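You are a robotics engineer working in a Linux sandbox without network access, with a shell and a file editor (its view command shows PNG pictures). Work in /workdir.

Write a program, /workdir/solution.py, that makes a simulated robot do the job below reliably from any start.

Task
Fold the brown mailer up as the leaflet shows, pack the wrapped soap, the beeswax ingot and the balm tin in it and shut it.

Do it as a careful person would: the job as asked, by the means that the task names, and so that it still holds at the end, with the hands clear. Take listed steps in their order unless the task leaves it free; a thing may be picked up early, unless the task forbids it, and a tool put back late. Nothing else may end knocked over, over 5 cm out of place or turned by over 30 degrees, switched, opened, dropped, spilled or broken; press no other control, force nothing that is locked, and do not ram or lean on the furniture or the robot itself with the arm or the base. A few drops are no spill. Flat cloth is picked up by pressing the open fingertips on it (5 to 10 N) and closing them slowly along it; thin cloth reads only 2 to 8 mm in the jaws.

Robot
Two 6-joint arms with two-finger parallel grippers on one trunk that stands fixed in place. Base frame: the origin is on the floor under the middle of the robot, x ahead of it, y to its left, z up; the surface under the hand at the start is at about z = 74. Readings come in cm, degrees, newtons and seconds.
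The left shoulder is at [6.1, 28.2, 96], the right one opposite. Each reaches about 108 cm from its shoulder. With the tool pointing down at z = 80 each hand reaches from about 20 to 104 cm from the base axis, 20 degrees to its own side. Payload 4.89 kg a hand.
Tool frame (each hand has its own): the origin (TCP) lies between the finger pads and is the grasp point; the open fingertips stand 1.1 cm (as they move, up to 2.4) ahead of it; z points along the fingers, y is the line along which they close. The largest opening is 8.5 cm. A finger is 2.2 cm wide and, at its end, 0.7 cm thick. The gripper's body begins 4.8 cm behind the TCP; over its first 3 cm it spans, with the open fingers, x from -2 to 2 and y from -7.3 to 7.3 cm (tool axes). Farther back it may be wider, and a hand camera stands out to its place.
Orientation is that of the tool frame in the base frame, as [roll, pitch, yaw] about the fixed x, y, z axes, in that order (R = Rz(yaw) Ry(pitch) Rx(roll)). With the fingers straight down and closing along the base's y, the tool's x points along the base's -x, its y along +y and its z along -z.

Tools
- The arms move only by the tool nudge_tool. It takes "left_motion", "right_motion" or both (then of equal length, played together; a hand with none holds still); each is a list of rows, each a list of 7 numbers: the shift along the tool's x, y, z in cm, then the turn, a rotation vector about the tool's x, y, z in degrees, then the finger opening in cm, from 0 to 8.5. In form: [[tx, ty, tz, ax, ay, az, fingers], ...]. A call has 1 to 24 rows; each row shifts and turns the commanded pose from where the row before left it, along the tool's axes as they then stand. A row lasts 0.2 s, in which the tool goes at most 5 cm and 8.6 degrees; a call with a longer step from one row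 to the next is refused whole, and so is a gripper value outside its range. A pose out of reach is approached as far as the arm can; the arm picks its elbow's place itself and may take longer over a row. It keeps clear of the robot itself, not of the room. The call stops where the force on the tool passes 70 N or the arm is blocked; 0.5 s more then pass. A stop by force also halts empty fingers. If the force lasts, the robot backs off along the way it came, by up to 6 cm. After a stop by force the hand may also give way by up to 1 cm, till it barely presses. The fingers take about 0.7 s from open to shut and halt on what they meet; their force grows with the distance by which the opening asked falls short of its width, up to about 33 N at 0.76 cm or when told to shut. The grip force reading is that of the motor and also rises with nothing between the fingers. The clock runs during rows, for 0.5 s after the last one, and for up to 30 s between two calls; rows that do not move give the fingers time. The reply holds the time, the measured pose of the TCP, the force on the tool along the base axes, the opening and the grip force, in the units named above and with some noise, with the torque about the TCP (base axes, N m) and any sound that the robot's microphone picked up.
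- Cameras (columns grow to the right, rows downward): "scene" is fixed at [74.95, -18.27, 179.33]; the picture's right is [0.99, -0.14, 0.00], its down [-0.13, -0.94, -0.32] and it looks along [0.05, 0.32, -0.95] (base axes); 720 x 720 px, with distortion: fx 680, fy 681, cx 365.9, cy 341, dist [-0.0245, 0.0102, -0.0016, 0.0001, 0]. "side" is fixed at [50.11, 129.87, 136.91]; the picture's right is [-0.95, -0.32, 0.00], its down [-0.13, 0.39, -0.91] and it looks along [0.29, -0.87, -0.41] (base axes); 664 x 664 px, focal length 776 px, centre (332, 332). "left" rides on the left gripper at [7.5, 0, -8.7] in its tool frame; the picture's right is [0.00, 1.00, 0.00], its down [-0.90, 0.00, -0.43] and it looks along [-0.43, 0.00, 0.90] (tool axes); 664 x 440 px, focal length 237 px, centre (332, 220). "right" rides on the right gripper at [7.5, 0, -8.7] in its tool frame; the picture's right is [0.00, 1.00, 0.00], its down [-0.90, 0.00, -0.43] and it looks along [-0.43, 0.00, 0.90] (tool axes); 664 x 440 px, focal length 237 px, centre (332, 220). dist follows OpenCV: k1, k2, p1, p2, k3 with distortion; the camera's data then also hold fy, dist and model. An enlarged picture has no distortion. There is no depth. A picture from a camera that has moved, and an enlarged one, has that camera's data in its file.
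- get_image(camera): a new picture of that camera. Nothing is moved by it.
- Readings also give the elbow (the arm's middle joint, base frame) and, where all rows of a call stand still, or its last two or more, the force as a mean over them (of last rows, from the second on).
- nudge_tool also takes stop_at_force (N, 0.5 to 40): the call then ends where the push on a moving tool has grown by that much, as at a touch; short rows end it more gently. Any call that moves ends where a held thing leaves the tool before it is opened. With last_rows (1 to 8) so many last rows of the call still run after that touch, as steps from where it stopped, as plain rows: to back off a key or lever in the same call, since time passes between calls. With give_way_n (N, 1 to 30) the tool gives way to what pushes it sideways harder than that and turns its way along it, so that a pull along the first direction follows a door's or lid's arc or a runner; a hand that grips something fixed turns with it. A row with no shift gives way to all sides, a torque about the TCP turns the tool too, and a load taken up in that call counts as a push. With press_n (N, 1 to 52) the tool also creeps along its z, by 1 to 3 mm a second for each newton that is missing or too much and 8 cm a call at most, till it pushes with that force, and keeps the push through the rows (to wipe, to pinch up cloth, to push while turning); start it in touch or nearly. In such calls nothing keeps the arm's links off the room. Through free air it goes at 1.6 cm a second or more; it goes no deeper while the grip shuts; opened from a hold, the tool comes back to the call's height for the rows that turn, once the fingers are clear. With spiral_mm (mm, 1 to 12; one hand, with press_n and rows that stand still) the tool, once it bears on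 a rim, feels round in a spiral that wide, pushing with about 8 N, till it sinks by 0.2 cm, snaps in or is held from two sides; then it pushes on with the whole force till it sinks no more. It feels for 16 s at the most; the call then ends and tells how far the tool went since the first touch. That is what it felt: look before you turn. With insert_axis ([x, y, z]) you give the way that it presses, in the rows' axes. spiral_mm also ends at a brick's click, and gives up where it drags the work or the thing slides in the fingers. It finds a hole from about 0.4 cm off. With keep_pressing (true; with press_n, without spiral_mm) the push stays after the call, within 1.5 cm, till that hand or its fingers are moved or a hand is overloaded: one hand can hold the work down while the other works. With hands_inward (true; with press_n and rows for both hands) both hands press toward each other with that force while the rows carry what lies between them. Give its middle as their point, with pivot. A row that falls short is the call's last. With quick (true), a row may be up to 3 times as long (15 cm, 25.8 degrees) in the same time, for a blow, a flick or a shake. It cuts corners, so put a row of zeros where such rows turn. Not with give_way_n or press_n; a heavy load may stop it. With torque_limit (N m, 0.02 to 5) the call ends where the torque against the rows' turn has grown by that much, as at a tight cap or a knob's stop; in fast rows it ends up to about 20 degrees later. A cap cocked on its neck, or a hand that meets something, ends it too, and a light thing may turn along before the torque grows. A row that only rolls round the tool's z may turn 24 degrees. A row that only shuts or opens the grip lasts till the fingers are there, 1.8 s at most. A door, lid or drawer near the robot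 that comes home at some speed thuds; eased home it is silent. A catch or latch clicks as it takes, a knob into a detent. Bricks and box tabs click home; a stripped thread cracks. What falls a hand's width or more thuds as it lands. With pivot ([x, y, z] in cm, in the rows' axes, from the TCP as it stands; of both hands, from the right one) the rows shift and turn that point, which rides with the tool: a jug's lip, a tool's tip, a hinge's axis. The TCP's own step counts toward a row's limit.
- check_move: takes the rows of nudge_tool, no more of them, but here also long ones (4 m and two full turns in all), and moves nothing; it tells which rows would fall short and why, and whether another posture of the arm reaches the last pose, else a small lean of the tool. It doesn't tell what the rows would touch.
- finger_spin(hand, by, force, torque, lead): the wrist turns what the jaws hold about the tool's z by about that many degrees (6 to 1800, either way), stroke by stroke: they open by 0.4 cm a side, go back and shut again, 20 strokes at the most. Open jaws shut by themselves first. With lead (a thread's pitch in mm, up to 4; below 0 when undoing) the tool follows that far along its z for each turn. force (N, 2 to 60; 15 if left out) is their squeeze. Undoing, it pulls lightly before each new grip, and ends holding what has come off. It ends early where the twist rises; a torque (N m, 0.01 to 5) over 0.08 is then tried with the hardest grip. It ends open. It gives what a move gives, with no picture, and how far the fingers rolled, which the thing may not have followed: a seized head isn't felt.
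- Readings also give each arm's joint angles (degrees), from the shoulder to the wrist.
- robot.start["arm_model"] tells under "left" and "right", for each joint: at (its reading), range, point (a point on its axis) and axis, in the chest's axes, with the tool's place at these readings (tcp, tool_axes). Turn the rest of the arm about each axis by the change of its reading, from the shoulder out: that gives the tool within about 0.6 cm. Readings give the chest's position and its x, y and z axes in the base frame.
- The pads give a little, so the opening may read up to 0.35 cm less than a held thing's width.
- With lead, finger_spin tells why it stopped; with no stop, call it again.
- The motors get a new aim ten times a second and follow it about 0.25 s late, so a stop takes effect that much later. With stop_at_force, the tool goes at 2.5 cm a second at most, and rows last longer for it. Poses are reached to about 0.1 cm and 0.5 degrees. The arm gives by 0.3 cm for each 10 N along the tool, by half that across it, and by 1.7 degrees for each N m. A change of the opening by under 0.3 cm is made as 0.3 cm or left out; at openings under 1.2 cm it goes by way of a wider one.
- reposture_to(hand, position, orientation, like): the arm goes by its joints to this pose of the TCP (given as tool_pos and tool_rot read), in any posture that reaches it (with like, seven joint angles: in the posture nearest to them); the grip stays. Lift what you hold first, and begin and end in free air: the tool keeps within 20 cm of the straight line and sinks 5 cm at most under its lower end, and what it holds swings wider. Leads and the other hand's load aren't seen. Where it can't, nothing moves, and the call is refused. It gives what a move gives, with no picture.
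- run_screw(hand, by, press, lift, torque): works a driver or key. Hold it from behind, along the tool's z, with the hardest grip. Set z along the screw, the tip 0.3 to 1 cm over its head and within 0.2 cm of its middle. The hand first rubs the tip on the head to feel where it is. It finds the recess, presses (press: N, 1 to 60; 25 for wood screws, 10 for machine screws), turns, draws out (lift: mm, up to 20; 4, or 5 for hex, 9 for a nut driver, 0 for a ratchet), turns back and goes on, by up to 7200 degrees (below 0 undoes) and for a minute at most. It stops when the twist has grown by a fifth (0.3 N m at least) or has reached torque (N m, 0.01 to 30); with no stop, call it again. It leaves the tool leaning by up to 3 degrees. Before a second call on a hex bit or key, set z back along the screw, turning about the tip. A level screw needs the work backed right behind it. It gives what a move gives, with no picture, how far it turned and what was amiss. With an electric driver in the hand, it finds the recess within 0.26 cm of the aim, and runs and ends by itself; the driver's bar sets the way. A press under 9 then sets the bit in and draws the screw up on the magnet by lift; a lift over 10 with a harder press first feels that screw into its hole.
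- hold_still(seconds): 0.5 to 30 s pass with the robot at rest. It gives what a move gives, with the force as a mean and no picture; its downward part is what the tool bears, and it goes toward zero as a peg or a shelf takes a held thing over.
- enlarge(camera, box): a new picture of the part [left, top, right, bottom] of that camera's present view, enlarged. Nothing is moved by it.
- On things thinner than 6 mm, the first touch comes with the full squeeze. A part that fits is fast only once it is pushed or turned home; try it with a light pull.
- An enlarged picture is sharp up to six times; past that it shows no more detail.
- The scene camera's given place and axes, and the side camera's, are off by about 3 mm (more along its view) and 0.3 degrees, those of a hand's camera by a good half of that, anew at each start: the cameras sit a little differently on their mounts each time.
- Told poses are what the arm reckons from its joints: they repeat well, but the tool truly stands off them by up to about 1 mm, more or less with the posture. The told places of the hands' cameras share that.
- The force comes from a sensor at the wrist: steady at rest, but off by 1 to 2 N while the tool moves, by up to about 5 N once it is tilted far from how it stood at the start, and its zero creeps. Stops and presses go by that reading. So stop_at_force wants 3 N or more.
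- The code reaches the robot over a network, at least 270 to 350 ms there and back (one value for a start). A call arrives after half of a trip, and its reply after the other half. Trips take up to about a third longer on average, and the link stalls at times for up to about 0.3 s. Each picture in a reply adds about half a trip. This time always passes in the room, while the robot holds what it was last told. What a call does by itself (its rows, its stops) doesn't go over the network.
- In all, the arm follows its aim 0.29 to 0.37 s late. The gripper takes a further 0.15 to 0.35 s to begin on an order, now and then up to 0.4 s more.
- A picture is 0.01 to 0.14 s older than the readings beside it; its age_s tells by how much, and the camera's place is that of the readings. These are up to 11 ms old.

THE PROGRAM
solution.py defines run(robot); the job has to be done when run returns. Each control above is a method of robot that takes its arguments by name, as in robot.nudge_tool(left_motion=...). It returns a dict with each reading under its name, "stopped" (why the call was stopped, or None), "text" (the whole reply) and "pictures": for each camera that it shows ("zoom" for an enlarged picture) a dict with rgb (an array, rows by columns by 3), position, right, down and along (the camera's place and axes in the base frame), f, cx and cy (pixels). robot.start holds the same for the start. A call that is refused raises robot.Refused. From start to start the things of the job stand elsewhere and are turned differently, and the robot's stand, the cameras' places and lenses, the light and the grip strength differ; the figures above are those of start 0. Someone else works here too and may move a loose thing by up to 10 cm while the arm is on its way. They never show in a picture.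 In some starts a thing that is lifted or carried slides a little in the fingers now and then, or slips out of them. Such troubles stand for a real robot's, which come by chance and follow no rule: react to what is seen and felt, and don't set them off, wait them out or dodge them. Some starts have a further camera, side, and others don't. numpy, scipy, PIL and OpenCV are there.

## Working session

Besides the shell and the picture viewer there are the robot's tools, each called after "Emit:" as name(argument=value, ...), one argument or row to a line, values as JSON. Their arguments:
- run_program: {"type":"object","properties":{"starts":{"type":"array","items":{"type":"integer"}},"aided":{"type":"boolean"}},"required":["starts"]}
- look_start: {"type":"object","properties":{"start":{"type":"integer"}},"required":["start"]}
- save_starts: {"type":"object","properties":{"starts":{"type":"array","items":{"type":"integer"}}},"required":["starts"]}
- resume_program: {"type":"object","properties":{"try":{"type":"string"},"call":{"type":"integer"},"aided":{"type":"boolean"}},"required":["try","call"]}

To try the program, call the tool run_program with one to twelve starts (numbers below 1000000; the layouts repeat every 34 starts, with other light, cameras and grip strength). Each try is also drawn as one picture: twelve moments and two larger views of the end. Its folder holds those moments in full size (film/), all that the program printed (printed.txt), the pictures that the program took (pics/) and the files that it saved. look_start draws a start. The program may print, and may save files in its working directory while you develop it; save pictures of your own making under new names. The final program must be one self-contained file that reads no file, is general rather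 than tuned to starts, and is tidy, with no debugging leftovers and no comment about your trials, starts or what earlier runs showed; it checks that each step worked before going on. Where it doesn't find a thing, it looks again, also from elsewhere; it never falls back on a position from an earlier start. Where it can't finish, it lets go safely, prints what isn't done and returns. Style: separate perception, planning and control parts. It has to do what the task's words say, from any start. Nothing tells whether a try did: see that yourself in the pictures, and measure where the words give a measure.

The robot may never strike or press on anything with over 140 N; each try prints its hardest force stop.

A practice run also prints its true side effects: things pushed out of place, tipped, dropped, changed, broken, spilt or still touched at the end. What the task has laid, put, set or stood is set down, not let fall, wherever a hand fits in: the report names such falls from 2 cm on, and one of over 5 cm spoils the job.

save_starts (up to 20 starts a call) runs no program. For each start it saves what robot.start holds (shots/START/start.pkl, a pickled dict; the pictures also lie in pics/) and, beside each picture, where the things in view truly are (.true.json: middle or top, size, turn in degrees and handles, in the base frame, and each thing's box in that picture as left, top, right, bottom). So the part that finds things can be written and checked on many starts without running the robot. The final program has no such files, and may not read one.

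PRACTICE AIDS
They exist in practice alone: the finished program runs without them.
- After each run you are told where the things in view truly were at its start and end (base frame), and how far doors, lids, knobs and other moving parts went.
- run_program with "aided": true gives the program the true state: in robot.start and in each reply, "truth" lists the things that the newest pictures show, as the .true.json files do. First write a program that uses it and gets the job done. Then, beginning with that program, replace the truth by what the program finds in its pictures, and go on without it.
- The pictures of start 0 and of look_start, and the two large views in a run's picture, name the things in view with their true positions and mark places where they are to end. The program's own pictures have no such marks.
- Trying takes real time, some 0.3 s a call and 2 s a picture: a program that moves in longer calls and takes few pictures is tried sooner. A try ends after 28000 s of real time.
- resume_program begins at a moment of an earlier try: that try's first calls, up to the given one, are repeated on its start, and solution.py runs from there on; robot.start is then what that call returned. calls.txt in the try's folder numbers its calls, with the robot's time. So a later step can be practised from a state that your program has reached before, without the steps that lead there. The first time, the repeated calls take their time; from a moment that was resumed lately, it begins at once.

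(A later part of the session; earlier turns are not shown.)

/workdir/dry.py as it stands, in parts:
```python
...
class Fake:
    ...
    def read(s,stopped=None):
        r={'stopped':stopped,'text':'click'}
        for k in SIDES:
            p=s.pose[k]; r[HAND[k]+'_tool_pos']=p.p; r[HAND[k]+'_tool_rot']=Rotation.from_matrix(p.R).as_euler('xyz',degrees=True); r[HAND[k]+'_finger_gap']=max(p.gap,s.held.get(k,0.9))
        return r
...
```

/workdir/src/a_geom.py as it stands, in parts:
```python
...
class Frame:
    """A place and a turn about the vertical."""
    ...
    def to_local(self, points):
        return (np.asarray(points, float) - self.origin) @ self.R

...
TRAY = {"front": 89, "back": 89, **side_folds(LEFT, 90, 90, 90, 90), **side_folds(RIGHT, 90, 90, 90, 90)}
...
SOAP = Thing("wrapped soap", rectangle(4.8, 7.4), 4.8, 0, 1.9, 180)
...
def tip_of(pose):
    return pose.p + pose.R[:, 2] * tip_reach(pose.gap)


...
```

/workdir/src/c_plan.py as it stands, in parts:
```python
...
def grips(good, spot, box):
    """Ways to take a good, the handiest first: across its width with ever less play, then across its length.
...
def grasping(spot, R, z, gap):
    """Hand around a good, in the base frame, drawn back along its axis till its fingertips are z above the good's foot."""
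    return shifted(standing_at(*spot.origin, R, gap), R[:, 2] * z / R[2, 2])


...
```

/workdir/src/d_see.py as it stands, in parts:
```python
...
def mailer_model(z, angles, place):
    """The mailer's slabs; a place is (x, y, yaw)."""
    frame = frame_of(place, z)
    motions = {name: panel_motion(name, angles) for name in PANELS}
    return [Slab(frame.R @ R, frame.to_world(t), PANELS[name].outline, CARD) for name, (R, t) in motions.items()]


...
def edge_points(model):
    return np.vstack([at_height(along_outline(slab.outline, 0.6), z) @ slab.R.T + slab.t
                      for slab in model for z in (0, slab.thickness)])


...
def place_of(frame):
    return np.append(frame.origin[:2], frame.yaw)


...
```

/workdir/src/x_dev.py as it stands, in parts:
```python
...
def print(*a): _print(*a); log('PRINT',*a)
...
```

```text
truly, parts that move: brown mailer front wall turns from 90 (shut) to 0 (open) degrees: 0 at the start, -1.6 to 138.6 on the way, 89.3 at the end; brown mailer right front ear turns from 90 (shut) to 0 (open) degrees: -0 at the start, -7.6 to 144.2 on the way, 89.6 at the end; brown mailer right outer wall turns from 90 (shut) to 0 (open) degrees: 0 at the start, 0 to 95 on the way, 89.6 at the end; brown mailer right wall top turns from 90 (shut) to 0 (open) degrees: 0 at the start, -0.7 to 92.4 on the way, 88 at the end; brown mailer right inner wall turns from 90 (shut) to 0 (open) degrees: 0 at the start, 0 to 111 on the way, 91.4 at the end; brown mailer left front ear turns from 90 (shut) to 0 (open) degrees: -0 at the start, -7.6 to 155.6 on the way, 89.6 at the end; brown mailer back wall turns from 90 (shut) to 0 (open) degrees: -0 at the start, -1.1 to 139.2 on the way, 91 at the end; brown mailer right back ear turns from 90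 (shut) to 0 (open) degrees: 0 at the start, -6.8 to 139.9 on the way, 89.6 at the end
Setback: the wrapped soap is no longer where it was seen
The mailer is folded, packed and shut.

start 223: the program ran to its end; ended at 875 s after 361 calls; force stops 0; side effects: none; picture: runs/061_start223/film.png
truly, at the start (base frame, cm): brown mailer middle [73.8, 25.0, 74.1], turned -42.0 degrees; wrapped soap middle [82.9, -1.7, 75.8], turned -32.0 degrees; brown mailer inside top [74.1, 25.3, 74.3], turned -42.0 degrees; beeswax ingot middle [78.6, -8.6, 75.7], turned -32.0 degrees; balm tin middle [74.2, -15.6, 75.7], turned -32.0 degrees; brown mailer left inner wall middle [58.1, 39.1, 74.1], turned to 0.0 degrees (shut 90.0, open 0.0); brown mailer left wall top middle [60.8, 36.6, 74.1], turned to 0.0 degrees (shut 90.0, open 0.0); brown mailer left front ear middle [57.8, 26.3, 74.1], turned to -0.0 degrees (shut 90.0, open 0.0); brown mailer left outer wall middle [63.6, 34.1, 74.1], turned to 0.0 degrees (shut 90.0, open 0.0); brown mailer left back ear middle [70.7, 40.7, 74.1], turned to 0.0 degrees (shut 90.0, open 0.0); brown mailer front wall middle [67.3, 17.7, 74.1], turned to 0.0 degrees (shut 90.0, open 0.0); brown mailer back wall middle [80.4, 32.3, 74.1], turned to -0.0 degrees (shut 90.0, open 0.0); brown mailer left lid wing middle [78.1, 47.3, 74.1], turned to 0.0 degrees (shut 90.0, open 0.0); order board middle [78.6, -8.6, 74.4], turned -32.0 degrees; brown mailer lid middle [86.8, 39.4, 74.1], turned to -0.0 degrees (shut 90.0, open 0.0); brown mailer right front ear middle [77.0, 9.2, 74.1], turned to -0.0 degrees (shut 90.0, open 0.0)
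truly, at the end (base frame, cm): brown mailer middle [69.6, 23.8, 74.1], turned -91.0 degrees; wrapped soap middle [70.0, 29.5, 75.2], turned 0.0 degrees; brown mailer inside top [70.0, 23.8, 74.3], turned -91.0 degrees; beeswax ingot middle [69.8, 17.2, 75.1], turned -3.0 degrees; balm tin middle [71.1, 22.9, 75.1], turned -33.0 degrees; brown mailer right wall top middle [69.4, 13.7, 81.0], turned to 89.2 degrees (shut 90.0, open 0.0); brown mailer right front ear middle [65.8, 13.8, 77.5], turned to 89.6 degrees (shut 90.0, open 0.0); brown mailer left wall top middle [69.8, 33.8, 80.9], turned to 91.7 degrees (shut 90.0, open 0.0); brown mailer left front ear middle [66.2, 33.8, 77.5], turned to 89.6 degrees (shut 90.0, open 0.0); brown mailer right outer wall middle [69.3, 13.4, 77.6], turned to 89.6 degrees (shut 90.0, open 0.0); brown mailer right inner wall middle [69.4, 14.1, 77.6], turned to 90.2 degrees (shut 90.0, open 0.0); brown mailer right lid wing middle [69.4, 14.6, 78.2], turned to 89.6 degrees (shut 90.0, open 0.0); brown mailer left outer wall middle [69.8, 34.1, 77.6], turned to 89.6 degrees (shut 90.0, open 0.0); brown mailer left inner wall middle [69.8, 33.4, 77.6], turned to 87.7 degrees (shut 90.0, open 0.0); brown mailer left lid wing middle [69.8, 33.0, 78.2], turned to 89.1 degrees (shut 90.0, open 0.0); brown mailer right back ear middle [72.8, 13.7, 77.4], turned to 89.6 degrees (shut 90.0, open 0.0)
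truly, parts that move: brown mailer left inner wall turns from 90 (shut) to 0 (open) degrees: 0 at the start, 0 to 109.6 on the way, 87.7 at the end; brown mailer left wall top turns from 90 (shut) to 0 (open) degrees: 0 at the start, 0 to 99.1 on the way, 91.7 at the end; brown mailer left front ear turns from 90 (shut) to 0 (open) degrees: -0 at the start, -6.7 to 157.6 on the way, 89.6 at the end; brown mailer left outer wall turns from 90 (shut) to 0 (open) degrees: 0 at the start, 0 to 90.4 on the way, 89.6 at the end; brown mailer left back ear turns from 90 (shut) to 0 (open) degrees: 0 at the start, -1.1 to 155.9 on the way, 89.6 at the end; brown mailer front wall turns from 90 (shut) to 0 (open) degrees: 0 at the start, -2.1 to 138.2 on the way, 89.4 at the end; brown mailer back wall turns from 90 (shut) to 0 (open) degrees: -0 at the start, -1.4 to 139 on the way, 91 at the end; brown mailer left lid wing turns from 90 (shut) to 0 (open) degrees: 0 at the start, 0 to 152.3 on the way, 89.1 at the end
The mailer is folded, packed and shut.
```

```bash
cd /workdir; ./lgs 061 5
```

```text
== 061_start212 356 856.8 s enlarge
PRINT Setback: the balm tin is no longer where it was seen
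PRINT The mailer is folded, packed and shut.
  clicks: [144] [187]  squeezes: 2 ears2: 8 picks: 3 drags: 0 min share: =0.51 ->
== 061_start213 349 850.5 s enlarge
PRINT The mailer is folded, packed and shut.
  clicks: [147] [191]  squeezes: 3 ears2: 8 picks: 3 drags: 0 min share: =0.51 ->
== 061_start214 380 917.4 s enlarge
PRINT Setback: the good is not in the fingers
PRINT The mailer is folded, packed and shut.
  clicks: [161] [206]  squeezes: 4 ears2: 8 picks: 4 drags: 3 min share: =0.53 ->
== 061_start215 438 1018.7 s enlarge
PRINT Setback: the mailer is not where it was
PRINT Setback: the good is not in the fingers
PRINT Setback: the beeswax ingot is no longer where it was seen
PRINT The mailer is folded, packed and shut.
  clicks: [160] [205]  squeezes: 4 ears2: 8 picks: 6 drags: 3 min share: =0.55 ->
== 061_start216 348 856.9 s enlarge
PRINT The mailer is folded, packed and shut.
  clicks: [145] [190]  squeezes: 3 ears2: 8 picks: 3 drags: 0 min share: =0.55 ->
== 061_start217 346 820.6 s enlarge
PRINT The mailer is folded, packed and shut.
  clicks: [143] [187]  squeezes: 2 ears2: 8 picks: 3 drags: 0 min share: =0.55 ->
== 061_start218 356 852.0 s enlarge
PRINT Setback: the balm tin is no longer where it was seen
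PRINT The mailer is folded, packed and shut.
  clicks: [143] [187]  squeezes: 2 ears2: 8 picks: 3 drags: 0 min share: =0.56 ->
== 061_start219 370 855.6 s enlarge
PRINT Setback: the balm tin is no longer where it was seen
PRINT The mailer is folded, packed and shut.
  clicks: [157] [202]  squeezes: 4 ears2: 8 picks: 3 drags: 0 min share: =0.56 ->
== 061_start220 220 520.8 s nudge_tool
PRINT Setback: a pose was out of reach
PRINT Giving up: a pose was out of reach. Not done: pack the wrapped soap; pack the beeswax ingot; pack the balm tin; fold the right wing; fold the left wing; fold the tu
PRINT The hands could not be drawn clear: a pose was out of reach
  clicks: [152] [194]  squeezes: 3 ears2: 8 picks: 0 drags: 0 min share: =0.55 ->
== 061_start221 363 894.9 s enlarge
PRINT Setback: the good is not in the fingers
PRINT The mailer is folded, packed and shut.
  clicks: [143] [187]  squeezes: 2 ears2: 8 picks: 4 drags: 0 min share: =0.55 ->
== 061_start222 356 815.3 s enlarge
PRINT Setback: the wrapped soap is no longer where it was seen
PRINT The mailer is folded, packed and shut.
  clicks: [144] [188]  squeezes: 2 ears2: 8 picks: 3 drags: 0 min share: =0.57 ->
== 061_start223 361 874.6 s enlarge
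PRINT The mailer is folded, packed and shut.
  clicks: [160] [204]  squeezes: 2 ears2: 8 picks: 3 drags: 4 min share: =0.51 ->
```

```bash
cd /workdir; awk '/STEP 9/{f=1} f' runs/061_start220/log.txt | sed 's/  */ /g' | cut -c1-420 | head -20; echo; grep -B6 -A3 "Setback: the mailer is not" runs/061_start215/log.txt | sed 's/  */ /g' | cut -c1-200
```

```text
STEP 9 pack the wrapped soap after call 214
[215] seek<pack t=512.0 | r [34.06 12.35 22.3 ] F[0 0 0] g8.51 p14
[216] LOOK seek<pack right | soap [29. 25.3] -49 err 0.1 | ingot [34. 18.9] -52 err 0.2 | tin [39. 12.2] 1 err 0.1 =1.00 =0.58 =0.63
[217] fetch<pack check_move every row is in reach
[218] pick<fetch t=516.5 | r [25.92 22.16 13.48] F[0 1 0] g7.39 p21 ['right hand out of reach, approached as far as the arm can: row 9 (row 9: joint 3 at its end (1 is at the shoulder); short by 0.5 cm and 1.0 degrees)']
PRINT Setback: a pose was out of reach
[219] let_go<pack t=518.8 | l [-26.36 -10.15 15.12] F[3 0 0] g0.0 p-40 | r [25.21 21.19 16.65] F[0 0 0] g8.47 p21 ['right hand out of reach, approached as far as the arm can: row 5 (row 5: joint 3 at its end (1 is at the shoulder); short by 1.0 cm and 0.0 degrees)']
PRINT Giving up: a pose was out of reach. Not done: pack the wrapped soap; pack the beeswax ingot; pack the balm tin; fold the right wing; fold the left wing; fold the tuck flap; shut the lid
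[220] let_go t=520.8 | l [-28.8 -11.08 18.22] F[2 0 0] g0.0 p-43 | r [24.52 20.27 19.42] F[-1 0 -1] g8.47 p22 ['right hand out of reach, approached as far as the arm can: row 5 (row 5: joint 3 at its end (1 is at the shoulder); short by 1.1 cm and 0.0 degrees)']
PRINT The hands could not be drawn clear: a pose was out of reach

[233] LOOK pick<fetch fit_good =0.98 wrapped soap right -> [81.94 -7.34 22.9 ] box [29.18 12.77 0.9 ] err [-0.06 0.06] -0
[234] pick<fetch t=547.1 | r [29.07 12.6 1.47] F[0 0 0] g4.8 p22
[235] carry<pick t=548.7 | r [27.87 12.09 5.02] F[ 0 0 -1] g4.8 p22
[236] carry<stow t=553.2 | r [23.08 -2.01 5.31] F[-1 0 -1] g4.8 p26
[237] carry<stow t=556.2 | r [-2.15 0.3 9.31] F[-1 0 -1] g4.8 p41
[240] LOOK confirm<stow watch s0.60 -392 302 302 =0.63 -> True [ 66.37 28.59 -74.94] err [-0.04 -0.18] -0.3 
PRINT Setback: the mailer is not where it was
[241] let_go<pack t=561.6 | r [21.08 -1.99 9.35] F[ 0 0 -1] g4.8 p30
[242] set_down<let_go t=567.4 | r [21.07 -2.02 2.47] F[0 1 0] g4.8 p30
[243] set_down<let_go t=570.2 TOUCH | r [21.08 -2. 0.57] F[0 1 1] g4.8 p30
```

```bash
cd /workdir; ./pl 061_start215 | cut -c1-190 | head -70; cat kin.py | head -60
```

```text
STEP 0 find the things after call 0
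[4] feel_table<survey TOUCH | r [ 8.39 -26.11 -0.01] g0.0 p29
STEP 1 bring the blank to the table's edge after call 13
STEP 2 raise the back wall after call 42
[60] raise_back LEFT-TOOL | l [-16.47 11.94 20.97] g6.12 p22
STEP 3 raise the front wall after call 65
STEP 4 turn in the left ears after call 83
STEP 5 turn in the right ears after call 106
STEP 6 roll and lock the right side wall after call 129
[147] roll_strip<build_side LEFT-TOOL | l [-3.53 -0.14 7.04] g7.0 p3
STEP 7 roll and lock the left side wall after call 168
[194] roll_strip<build_side LEFT-TOOL | r [ 3.17 -0.25 6.99] g5.96 p39
STEP 8 bring the tray onto the table after call 213
STEP 9 pack the wrapped soap after call 224
[226] LOOK seek right | no soap [29.2 12.8 1.8] | ingot [32.6 5.3] -67 err 0.1 | tin [35.9 -2.4] 0 err 0.3 =1.00 =0.85 =0.40
[227] LOOK seek scene | soap [29. 12.7] -67 err 0.3 | ingot [32.3 5.2] -67 err 0.3 | no tin [35.7 -2.1 1.7] =0.96 =0.73
[230] LOOK pick right | soap [29.1 12.6] -67 err 0.3 | ingot [32.5 5. ] -67 err 0.3 =0.84 =0.58
[232] pick TOUCH | r [29.2 12.65 1.28] g7.15 p21
[233] LOOK pick fit_good =0.98 wrapped soap right box [29.18 12.77 0.9 ] err [-0.06 0.06] -0
PRINT Setback: the mailer is not where it was
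[243] set_down<let_go TOUCH | r [21.08 -2. 0.57] g4.8 p30
[262] LOOK seek right | soap [14. 0.5] 14 err 0.2 | ingot [32.7 5. ] -67 err 0.3 | tin [35.8 -2.7] -0 err 0.3 =0.91 =1.00 =0.95
[265] LOOK pick right | soap [14.2 0.7] 15 err 0.2 =0.99
[267] pick TOUCH | r [14.16 0.69 1.59] g8.52 p21
[268] LOOK pick fit_good =1.00 wrapped soap right box [14.15 0.72 0. ] err [ 0.06 -0.13] -0
[269] pick LEFT-TOOL | r [13.88 1. 2.3 ] g0.16 p20
PRINT Setback: the good is not in the fingers
[271] let_go LEFT-TOOL | l [-27.6 -10.38 16.73] g0.0 p18
[278] LOOK seek right | soap [14.5 2.7] 13 err 0.2 | ingot [33.7 2.7] -71 err 0.3 | tin [36.3 -5.3] -3 err 0.4 =0.83 =0.78 =1.00
[281] LOOK pick right | soap [14.6 3. ] 14 err 0.2 =1.00
[283] pick TOUCH | r [14.48 3.01 0.4 ] g8.52 p22
[284] LOOK pick fit_good =1.00 wrapped soap right box [14.58 3. 0. ] err [ 0.13 -0.09] 0
[291] LOOK seek right | soap [19.3 1.2] 12 err 0.2 | ingot [33.8 2.7] -70 err 0.3 | tin [36.3 -5.3] -4 err 0.4 =1.00 =0.82 =0.77
[294] LOOK pick right | soap [19.3 1.2] 13 err 0.2 =0.98
[296] pick TOUCH | r [19.33 1.27 0.4 ] g7.25 p26
[297] LOOK pick fit_good =1.00 wrapped soap right box [19.32 1.27 0. ] err [-0.11 -0.13] -0
[307] set_down TOUCH | r [-2.14 0.31 0.94] g4.8 p41
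[314] LOOK seek right | soap [-5.6 0.4] 0 err 0.1 =0.99
STEP 10 pack the beeswax ingot after call 315
[317] LOOK seek right | ingot [33.5 2.9] -70 err 0.1 | tin [36.3 -5. ] -3 err 0.4 =1.00 =0.80
[320] LOOK pick right | ingot [32. 5.4] -68 err 0.1 | tin [36.1 -5. ] -3 err 0.3 =0.95 =0.91
PRINT Setback: the beeswax ingot is no longer where it was seen
[327] LOOK seek right | ingot [32.2 5.3] -68 err 0.3 | tin [36.3 -5.3] -4 err 0.4 =1.00 =0.77
[330] LOOK pick right | ingot [32. 5.2] -68 err 0.1 =0.95
[332] pick TOUCH | r [32.08 5.28 1.27] g5.56 p22
[333] LOOK pick fit_good =0.99 beeswax ingot right box [31.98 5.23 0.9 ] err [-0.09 -0.03] -0
[342] set_down TOUCH | r [2.27 0.46 1.28] g3.19 p39
[349] LOOK seek right | soap [-5.6 0.3] 1 err 0.2 | ingot [6.5 0.4] 4 err 0.3 =1.00 =0.94
STEP 11 pack the balm tin after call 350
[352] LOOK seek right | tin [36.3 -5.1] -3 err 0.3 =1.00
[355] LOOK pick right | tin [36.3 -5. ] -3 err 0.2 =1.00
[357] pick TOUCH | r [36.28 -4.86 1.29] g7.48 p15
[358] LOOK pick fit_good =1.00 balm tin right box [36.29 -5. 0.9 ] err [-0.22 -0.15] -7
[368] set_down TOUCH | r [0.95 1.62 0.87] g4.92 p39
[371] LOOK seek right | soap [-5.7 0.4] 1 err 0.2 | ingot [6.8 0.4] 5 err 0.3 | tin [1.1 1.5] -3 err 0.2 =0.96 =1.00 =0.94
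STEP 12 fold the right wing after call 372
STEP 13 fold the left wing after call 388
STEP 14 fold the tuck flap after call 404
STEP 15 shut the lid after call 420
PRINT The mailer is folded, packed and shut.
import numpy as np, pickle
from scipy.spatial.transform import Rotation as Rot
np.set_printoptions(precision=1, suppress=True, linewidth=200)
def rotm(a,deg):
    a=np.asarray(a,float); t=np.radians(deg); K=np.array([[0,-a[2],a[1]],[a[2],0,-a[0]],[-a[1],a[0],0]])
    return np.eye(3)+np.sin(t)*K+(1-np.cos(t))*K@K
class Arm:
    def __init__(s,start,h):
        m=start['arm_model'][h]; k=[0,1,3,4,5,6]
        C=np.array(start['chest axes'],float).T; o=np.array(start['chest position'],float)
        s.at=np.array(m['at'])[k]; s.ax=[C@np.array(m['axis'][i])/np.linalg.norm(m['axis'][i]) for i in k]; s.pt=[o+C@m['point'][i] for i in k]
        s.tcp=o+C@m['tcp']; s.R=C@np.array(m['tool_axes']).T; s.rng=np.array(m['range'])[k]
        u,_,vt=np.linalg.svd(s.R); s.R=u@vt
    def fk(s,q):
        R=np.eye(3); t=np.zeros(3); P=[];A=[]
        for a,p,d in zip(s.ax,s.pt,q-s.at):
            P.append(R@p+t); A.append(R@a)
            Q=rotm(a,d); t=t+R@(p-Q@p); R=R@Q
        return R@s.tcp+t,R@s.R,np.array(P),np.array(A)
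    def ik(s,p,Rt,q,it=60):
        q=np.array(q,float)
        for _ in range(it):
            x,R,P,A=s.fk(q); e=np.r_[p-x,20*Rot.from_matrix(Rt@R.T).as_rotvec()]
            if np.linalg.norm(e)<0.01: break
            J=np.vstack([np.cross(A,x-P).T,20*A.T]); d=J.T@np.linalg.solve(J@J.T+0.5*np.eye(6),e)
            d=np.degrees(d); q+=d*min(1,12/np.abs(d).max())
        return q,np.linalg.norm(e)
def load(n): return pickle.load(open(f'/workdir/shots/{n}/start.pkl','rb'))
```

```bash
cd /workdir; sed -n '/STEP 8/,/^\[241\]/p' runs/061_start215/log.txt | sed 's/  */ /g' | cut -c1-190; grep -c . runs/061_start215/calls.txt; sed -n '236,238p' runs/061_start215/calls.txt | cut -c1-300; python3 lk.py 440 061_start215:227 061_start215:230 061_start215:233 061_start215:240
```

```text
STEP 8 bring the tray onto the table after call 213
[214] pinch_wall<slide t=510.8 | l [-9.98 -2.58 9.57] F[ 1 0 -1] g3.19 p-5
[217] LOOK confirm<pinch_wall watch s0.82 531 =0.78 -> True [ 61.28 21.79 -90.69] err [-0.07 -0.02] -0.2 
[218] pinch_wall<slide t=516.4 | l [-9.94 -2.56 4.47] F[ 0 0 -1] g0.96 p-5
[219] slide<shift_mailer t=519.2 | l [-9.86 -2.59 4.45] F[0 1 0] g0.96 p-4
[220] free_wall<slide t=522.3 | l [-15.93 -4.57 13.48] F[0 0 0] g3.17 p-12
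[221] inspect<settle t=524.9 | l [-23.9 -9.04 12.09] F[-1 1 1] g0.0 p-37 | r [24.05 -8.96 11.95] F[0 0 1] g0.0 p12
[224] LOOK inspect<settle watch s0.86 673 =0.82 -> True [ 69.31 21.9 -90.29] err [-0.04 -0.11] 0.0 
STEP 9 pack the wrapped soap after call 224
[225] seek<pack t=530.2 | r [32.8 -0.56 22.33] F[ 0 0 -1] g8.47 p18
[226] LOOK seek<pack right | no soap [29.2 12.8 1.8] | ingot [32.6 5.3] -67 err 0.1 | tin [35.9 -2.4] 0 err 0.3 =1.00 =0.85 =0.40
[227] LOOK seek<pack scene | soap [29. 12.7] -67 err 0.3 | ingot [32.3 5.2] -67 err 0.3 | no tin [35.7 -2.1 1.7] =0.96 =0.73
[228] fetch<pack check_move every row is in reach
[229] pick<fetch t=537.0 | r [27.37 12.22 7.57] F[ 9 2 24] g7.4 p21
[230] LOOK pick<fetch right | soap [29.1 12.6] -67 err 0.3 | ingot [32.5 5. ] -67 err 0.3 =0.84 =0.58
[231] pick<fetch t=538.8 | r [27.61 11.98 5.83] F[0 0 1] g7.4 p22
[232] pick<fetch t=543.7 TOUCH | r [29.2 12.65 1.28] F[0 0 2] g7.15 p21
[233] LOOK pick<fetch fit_good =0.98 wrapped soap right -> [81.94 -7.34 22.9 ] box [29.18 12.77 0.9 ] err [-0.06 0.06] -0
[234] pick<fetch t=547.1 | r [29.07 12.6 1.47] F[0 0 0] g4.8 p22
[235] carry<pick t=548.7 | r [27.87 12.09 5.02] F[ 0 0 -1] g4.8 p22
[236] carry<stow t=553.2 | r [23.08 -2.01 5.31] F[-1 0 -1] g4.8 p26
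[237] carry<stow t=556.2 | r [-2.15 0.3 9.31] F[-1 0 -1] g4.8 p41
[240] LOOK confirm<stow watch s0.60 -392 302 302 =0.63 -> True [ 66.37 28.59 -74.94] err [-0.04 -0.18] -0.3 
PRINT Setback: the mailer is not where it was
[241] let_go<pack t=561.6 | r [21.08 -1.99 9.35] F[ 0 0 -1] g4.8 p30
438
236 553.2 s nudge_tool
237 556.2 s nudge_tool
238 556.6 s get_image
```

View /workdir/pics/m.png

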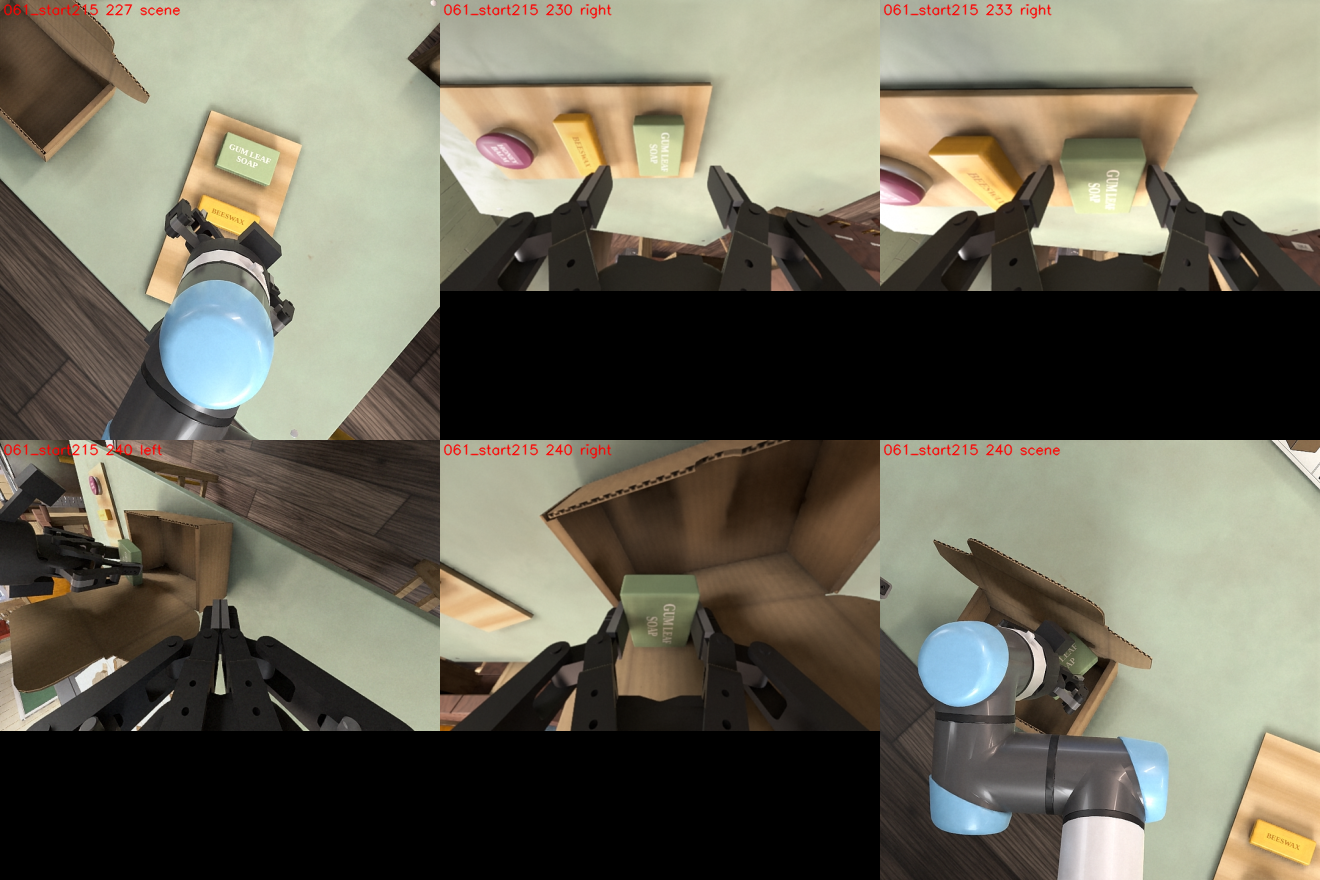

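```bash
cd /workdir; cat dry.py | cut -c1-220; cat > /tmp/t.py <<'EOF'
import sys; sys.path.insert(0,'/workdir')
import numpy as np
exec(''.join(open(f'/workdir/src/{n}.py').read() for n in('a_geom','d_see','c_plan')))
np.set_printoptions(precision=1,suppress=True)
box=Frame(69.31,21.9,74,-90.29); spot=Frame(81.94,-7.34,74.9,22.9)
P=edge_points(mailer_model(74,TRAY,place_of(box)))
for g in grips(SOAP,spot,box)[:4]:
  for z in (5+1.7,5,0):
    pose=grasping(spot,g.pose.R,z,7.2); L=(P-pose.p)@pose.R
    d=np.linalg.norm(L-[7.5,0,-8.7],axis=1); print(box.to_local(tip_of(pose)),L[np.argmin(d)],d.min().round(1))
EOF
python3 /tmp/t.py
```

```text
"""dry run: IK on every commanded row"""
import sys,os
exec(open('/workdir/clr.py').read())
for f in ('d_see','c_plan','b_ctrl','f_job'): exec(open(f'/workdir/src/{f}.py').read())
def where():
    f=sys._getframe(); o=[]
    while f:
        if isinstance(f.f_locals.get('self'),Job) and f.f_code.co_name not in('go','lift','attempt','fold','<genexpr>'): o.append(f.f_code.co_name)
        f=f.f_back
    return '<'.join(o[:2])
class Fake:
    def __init__(s):
        s.q={k:ARM[k].at.copy() for k in SIDES}; s.pose={k:Pose(*ARM[k].fk(s.q[k])[:2],8.5) for k in SIDES}; s.held={}; s.start=s.read(); s.rec=[]; s.rows=0; s.calls=0
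    def read(s,stopped=None):
        r={'stopped':stopped,'text':'click'}
        for k in SIDES:
            p=s.pose[k]; r[HAND[k]+'_tool_pos']=p.p; r[HAND[k]+'_tool_rot']=Rotation.from_matrix(p.R).as_euler('xyz',degrees=True); r[HAND[k]+'_finger_gap']=max(p.gap,s.held.get(k,0.9))
        return r
    def hold_still(s,seconds): s.rows+=5*seconds; return s.read()
    def check_move(s,**kw):
        k=LEFT if 'left_motion' in kw else RIGHT; p=s.pose[k]; q=s.q[k]
        for r in list(kw.values())[0]:
            n=Pose(p.p+p.R@r[:3],p.R@Rotation.from_rotvec(r[3:6],degrees=True).as_matrix(),r[6])
            for t in np.linspace(0,1,8)[1:]: b=blend(p,n,t); q,e=ARM[k].ik(b.p,b.R,q)
            p=n
            if e>0.1 or abs(q[2])<12: return {'text':'fall short'}
        return {'text':'ok'}
    def nudge_tool(s,**kw):
        n=len(kw.get('left_motion') or kw['right_motion']); s.rows+=n; s.calls+=1; tag=where()
        for i in range(n):
            for k in SIDES:
                if HAND[k]+'_motion' in kw:
                    r=kw[HAND[k]+'_motion'][i]; p=s.pose[k]
                    assert np.linalg.norm(r[:3])<=5 and np.linalg.norm(r[3:6])<=8.6,(tag,r)
                    s.pose[k]=p=Pose(p.p+p.R@r[:3],p.R@Rotation.from_rotvec(r[3:6],degrees=True).as_matrix(),r[6])
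                    s.q[k],e=ARM[k].ik(p.p,p.R,s.q[k]); s.rec.append((tag,k,s.q[k].copy(),e,s.gap() if i%3==0 else 99,p,s.job.eyes.box,dict(s.job.eyes.folds)))
                    if 'stop_at_force' in kw and lowest(p)<{'feel_table':74,'pick':74.9,'set_down':74.6}.get(tag.split('<')[0],0)+.05: return s.read('as much as was asked')
        return s.read()
    def caps(s,k):
        x,R,P,A=ARM[k].fk(s.q[k]); z=R[:,2]; n=unit(P[4]-P[3]); c=x-z*24.2; t=unit(c-P[4])
        return [(x-z*12,c-z*3,4.6),(c,P[4]-t*3,4.6),(P[4],P[3]-n*3,4.6),(P[3],P[2],4.8),(P[2]-n*3,P[2]+n*15,6.5),(P[2]+n*13.1,P[1],6.5)]
    def gap(s):
        return min(np.linalg.norm(np.linspace(a,b,10)[:,None]-np.linspace(c,d,10)[None],axis=-1).min()-r-q for a,b,r in s.caps(LEFT) for c,d,q in s.caps(RIGHT))
import glob,json,pickle
def truth(n):
    T={}
    for f in glob.glob(f'/workdir/shots/{n}/pics/*.true.json'):
        j=json.load(open(f)); j=j if isinstance(j,list) else j.get('things',j)
        for t in j: T[t['name']]=t
    return T
class FakeEyes(Eyes):
    def view(s,c): return None
    def close_up(s,p): return None
    def find_layout(s,c):
        T=s.T; s.desk=Frame(57,0,74,-90); m=T['brown mailer']; s.box=Frame(*m['centre'][:2],74,m['yaw']); return True
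    def calibrate(s,v): s.box=Frame(*s.box.origin[:2],s.table,s.box.yaw); s.desk=Frame(57,0,s.table,-90); return True
    def watch(s,o):
        s.folds={**s.folds,**(o[0] if o else {})}; s.angles={k:s.folds.get(k,0) for k in PANELS}; return True
    def find_goods(s,v,p,*a):
        g=s.job_good; s.robot.held[RIGHT]=g.width
        if over_floor(s.box,p): s.robot.held={}; s.goods[g]=Frame(*s.box.to_world(({SOAP:-5.6,INGOT:6.3}.get(g,0.7),.3,.3)),s.box.yaw)
        return dict(s.goods)
    def fit_good(s,g,v,p,c): return s.goods[g]
_pack=Job.pack
def _p(j,g,a): j.eyes.job_good=g; _pack(j,g,a)
Job.pack=_p
LAY=json.load(open('/workdir/layouts.json'))
def setup(n):
    r=Fake(); j=Job(r); r.job=j; j.eyes=e=FakeEyes(r); e.T=T=truth(n)
    have=[g for g in (TIN,INGOT,SOAP) if g.name in T]; off={TIN.name:1,INGOT.name:0,SOAP.name:-1}
    b=T.get('order board') or T[INGOT.name]; e.board=Frame(*b['centre'][:2],74,T[have[-1].name]['yaw'])
    if len(have)==3: e.goods={g:Frame(*T[g.name]['centre'][:2],74.9,T[g.name]['yaw']-90) for g in have}
    else:
        g=[g for g in have if g is not INGOT][0]; d=(np.r_[T[g.name]['centre'][:2],74]-e.board.origin)*off[g.name]
        e.goods={k:Frame(*(e.board.origin+d*off[k.name]+UP*.9),e.board.yaw-90) for k in GOODS}
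    return r,j
def summary(r):
    from itertools import groupby
    for tag,g in groupby(r.rec,lambda t:t[0]):
        g=list(g)
        for k in SIDES:
            Q=np.array([t[2] for t in g if t[1]==k])
            if not len(Q): continue
            e=max(t[3] for t in g if t[1]==k); gap=min(t[4] for t in g)
            bad=[]
            if Q[:,0].max()>47: bad.append(f'pan {Q[:,0].max():.1f}')
            if np.abs(Q[:,2]).max()>149: bad.append(f'elbow {np.abs(Q[:,2]).max():.0f}')
            if Q[:,3].max()>265: bad.append(f'q4 {Q[:,3].max():.0f}')
            if np.abs(Q[:,5]).max()>165: bad.append(f'roll {np.abs(Q[:,5]).max():.0f}')
            if np.abs(np.sin(np.radians(Q[:,4]))).min()<0.25: bad.append('wrist sing')
            if e>0.1: bad.append(f'err {e:.1f}')
            if gap<3: bad.append(f'arms {gap:.1f}')
            if bad: print('  ',tag,HAND[k],bad)
def dry(n,only=None):
    r,j=setup(n)
    for i,(w,f) in enumerate(j.steps()):
        if only is None or i in only:
            try: f()
            except Failure as e: print('   FAIL',w,e); return
        if i==0: y0=j.station.origin[1]
    print('layout',n,'y0',y0,'rows',r.rows,'calls',r.calls); summary(r); return r
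if __name__=='__main__':
    for n in map(int,sys.argv[1:]): dry(n)
[26.9 11.8  8. ] [ 9.8  0.1 -9.4] 2.4
[27.5 12.1  6.3] [10.3  0.1 -9.7] 3.0
[29.2 12.8  1.3] [ 11.5   0.3 -13.4] 6.2
[31.4 13.7  8. ] [-19.3  -0.1   0.6] 28.4
[30.8 13.5  6.3] [-18.6  -0.1   0.8] 27.8
[29.2 12.8  1.3] [-18.2  -0.1  -3.5] 26.3
[27.2 11.3  8.3] [ 9.9  1.  -9.6] 2.7
[27.7 11.7  6.6] [10.3  1.1 -9.8] 3.2
[29.2 12.8  1.6] [ 11.3   1.  -13.3] 6.0
[31.7 13.2  8.3] [-19.2  -1.3   1.1] 28.5
[31.  13.1  6.6] [-18.7  -1.1   0.8] 27.8
[29.2 12.8  1.6] [-18.1  -1.   -3.1] 26.2
```

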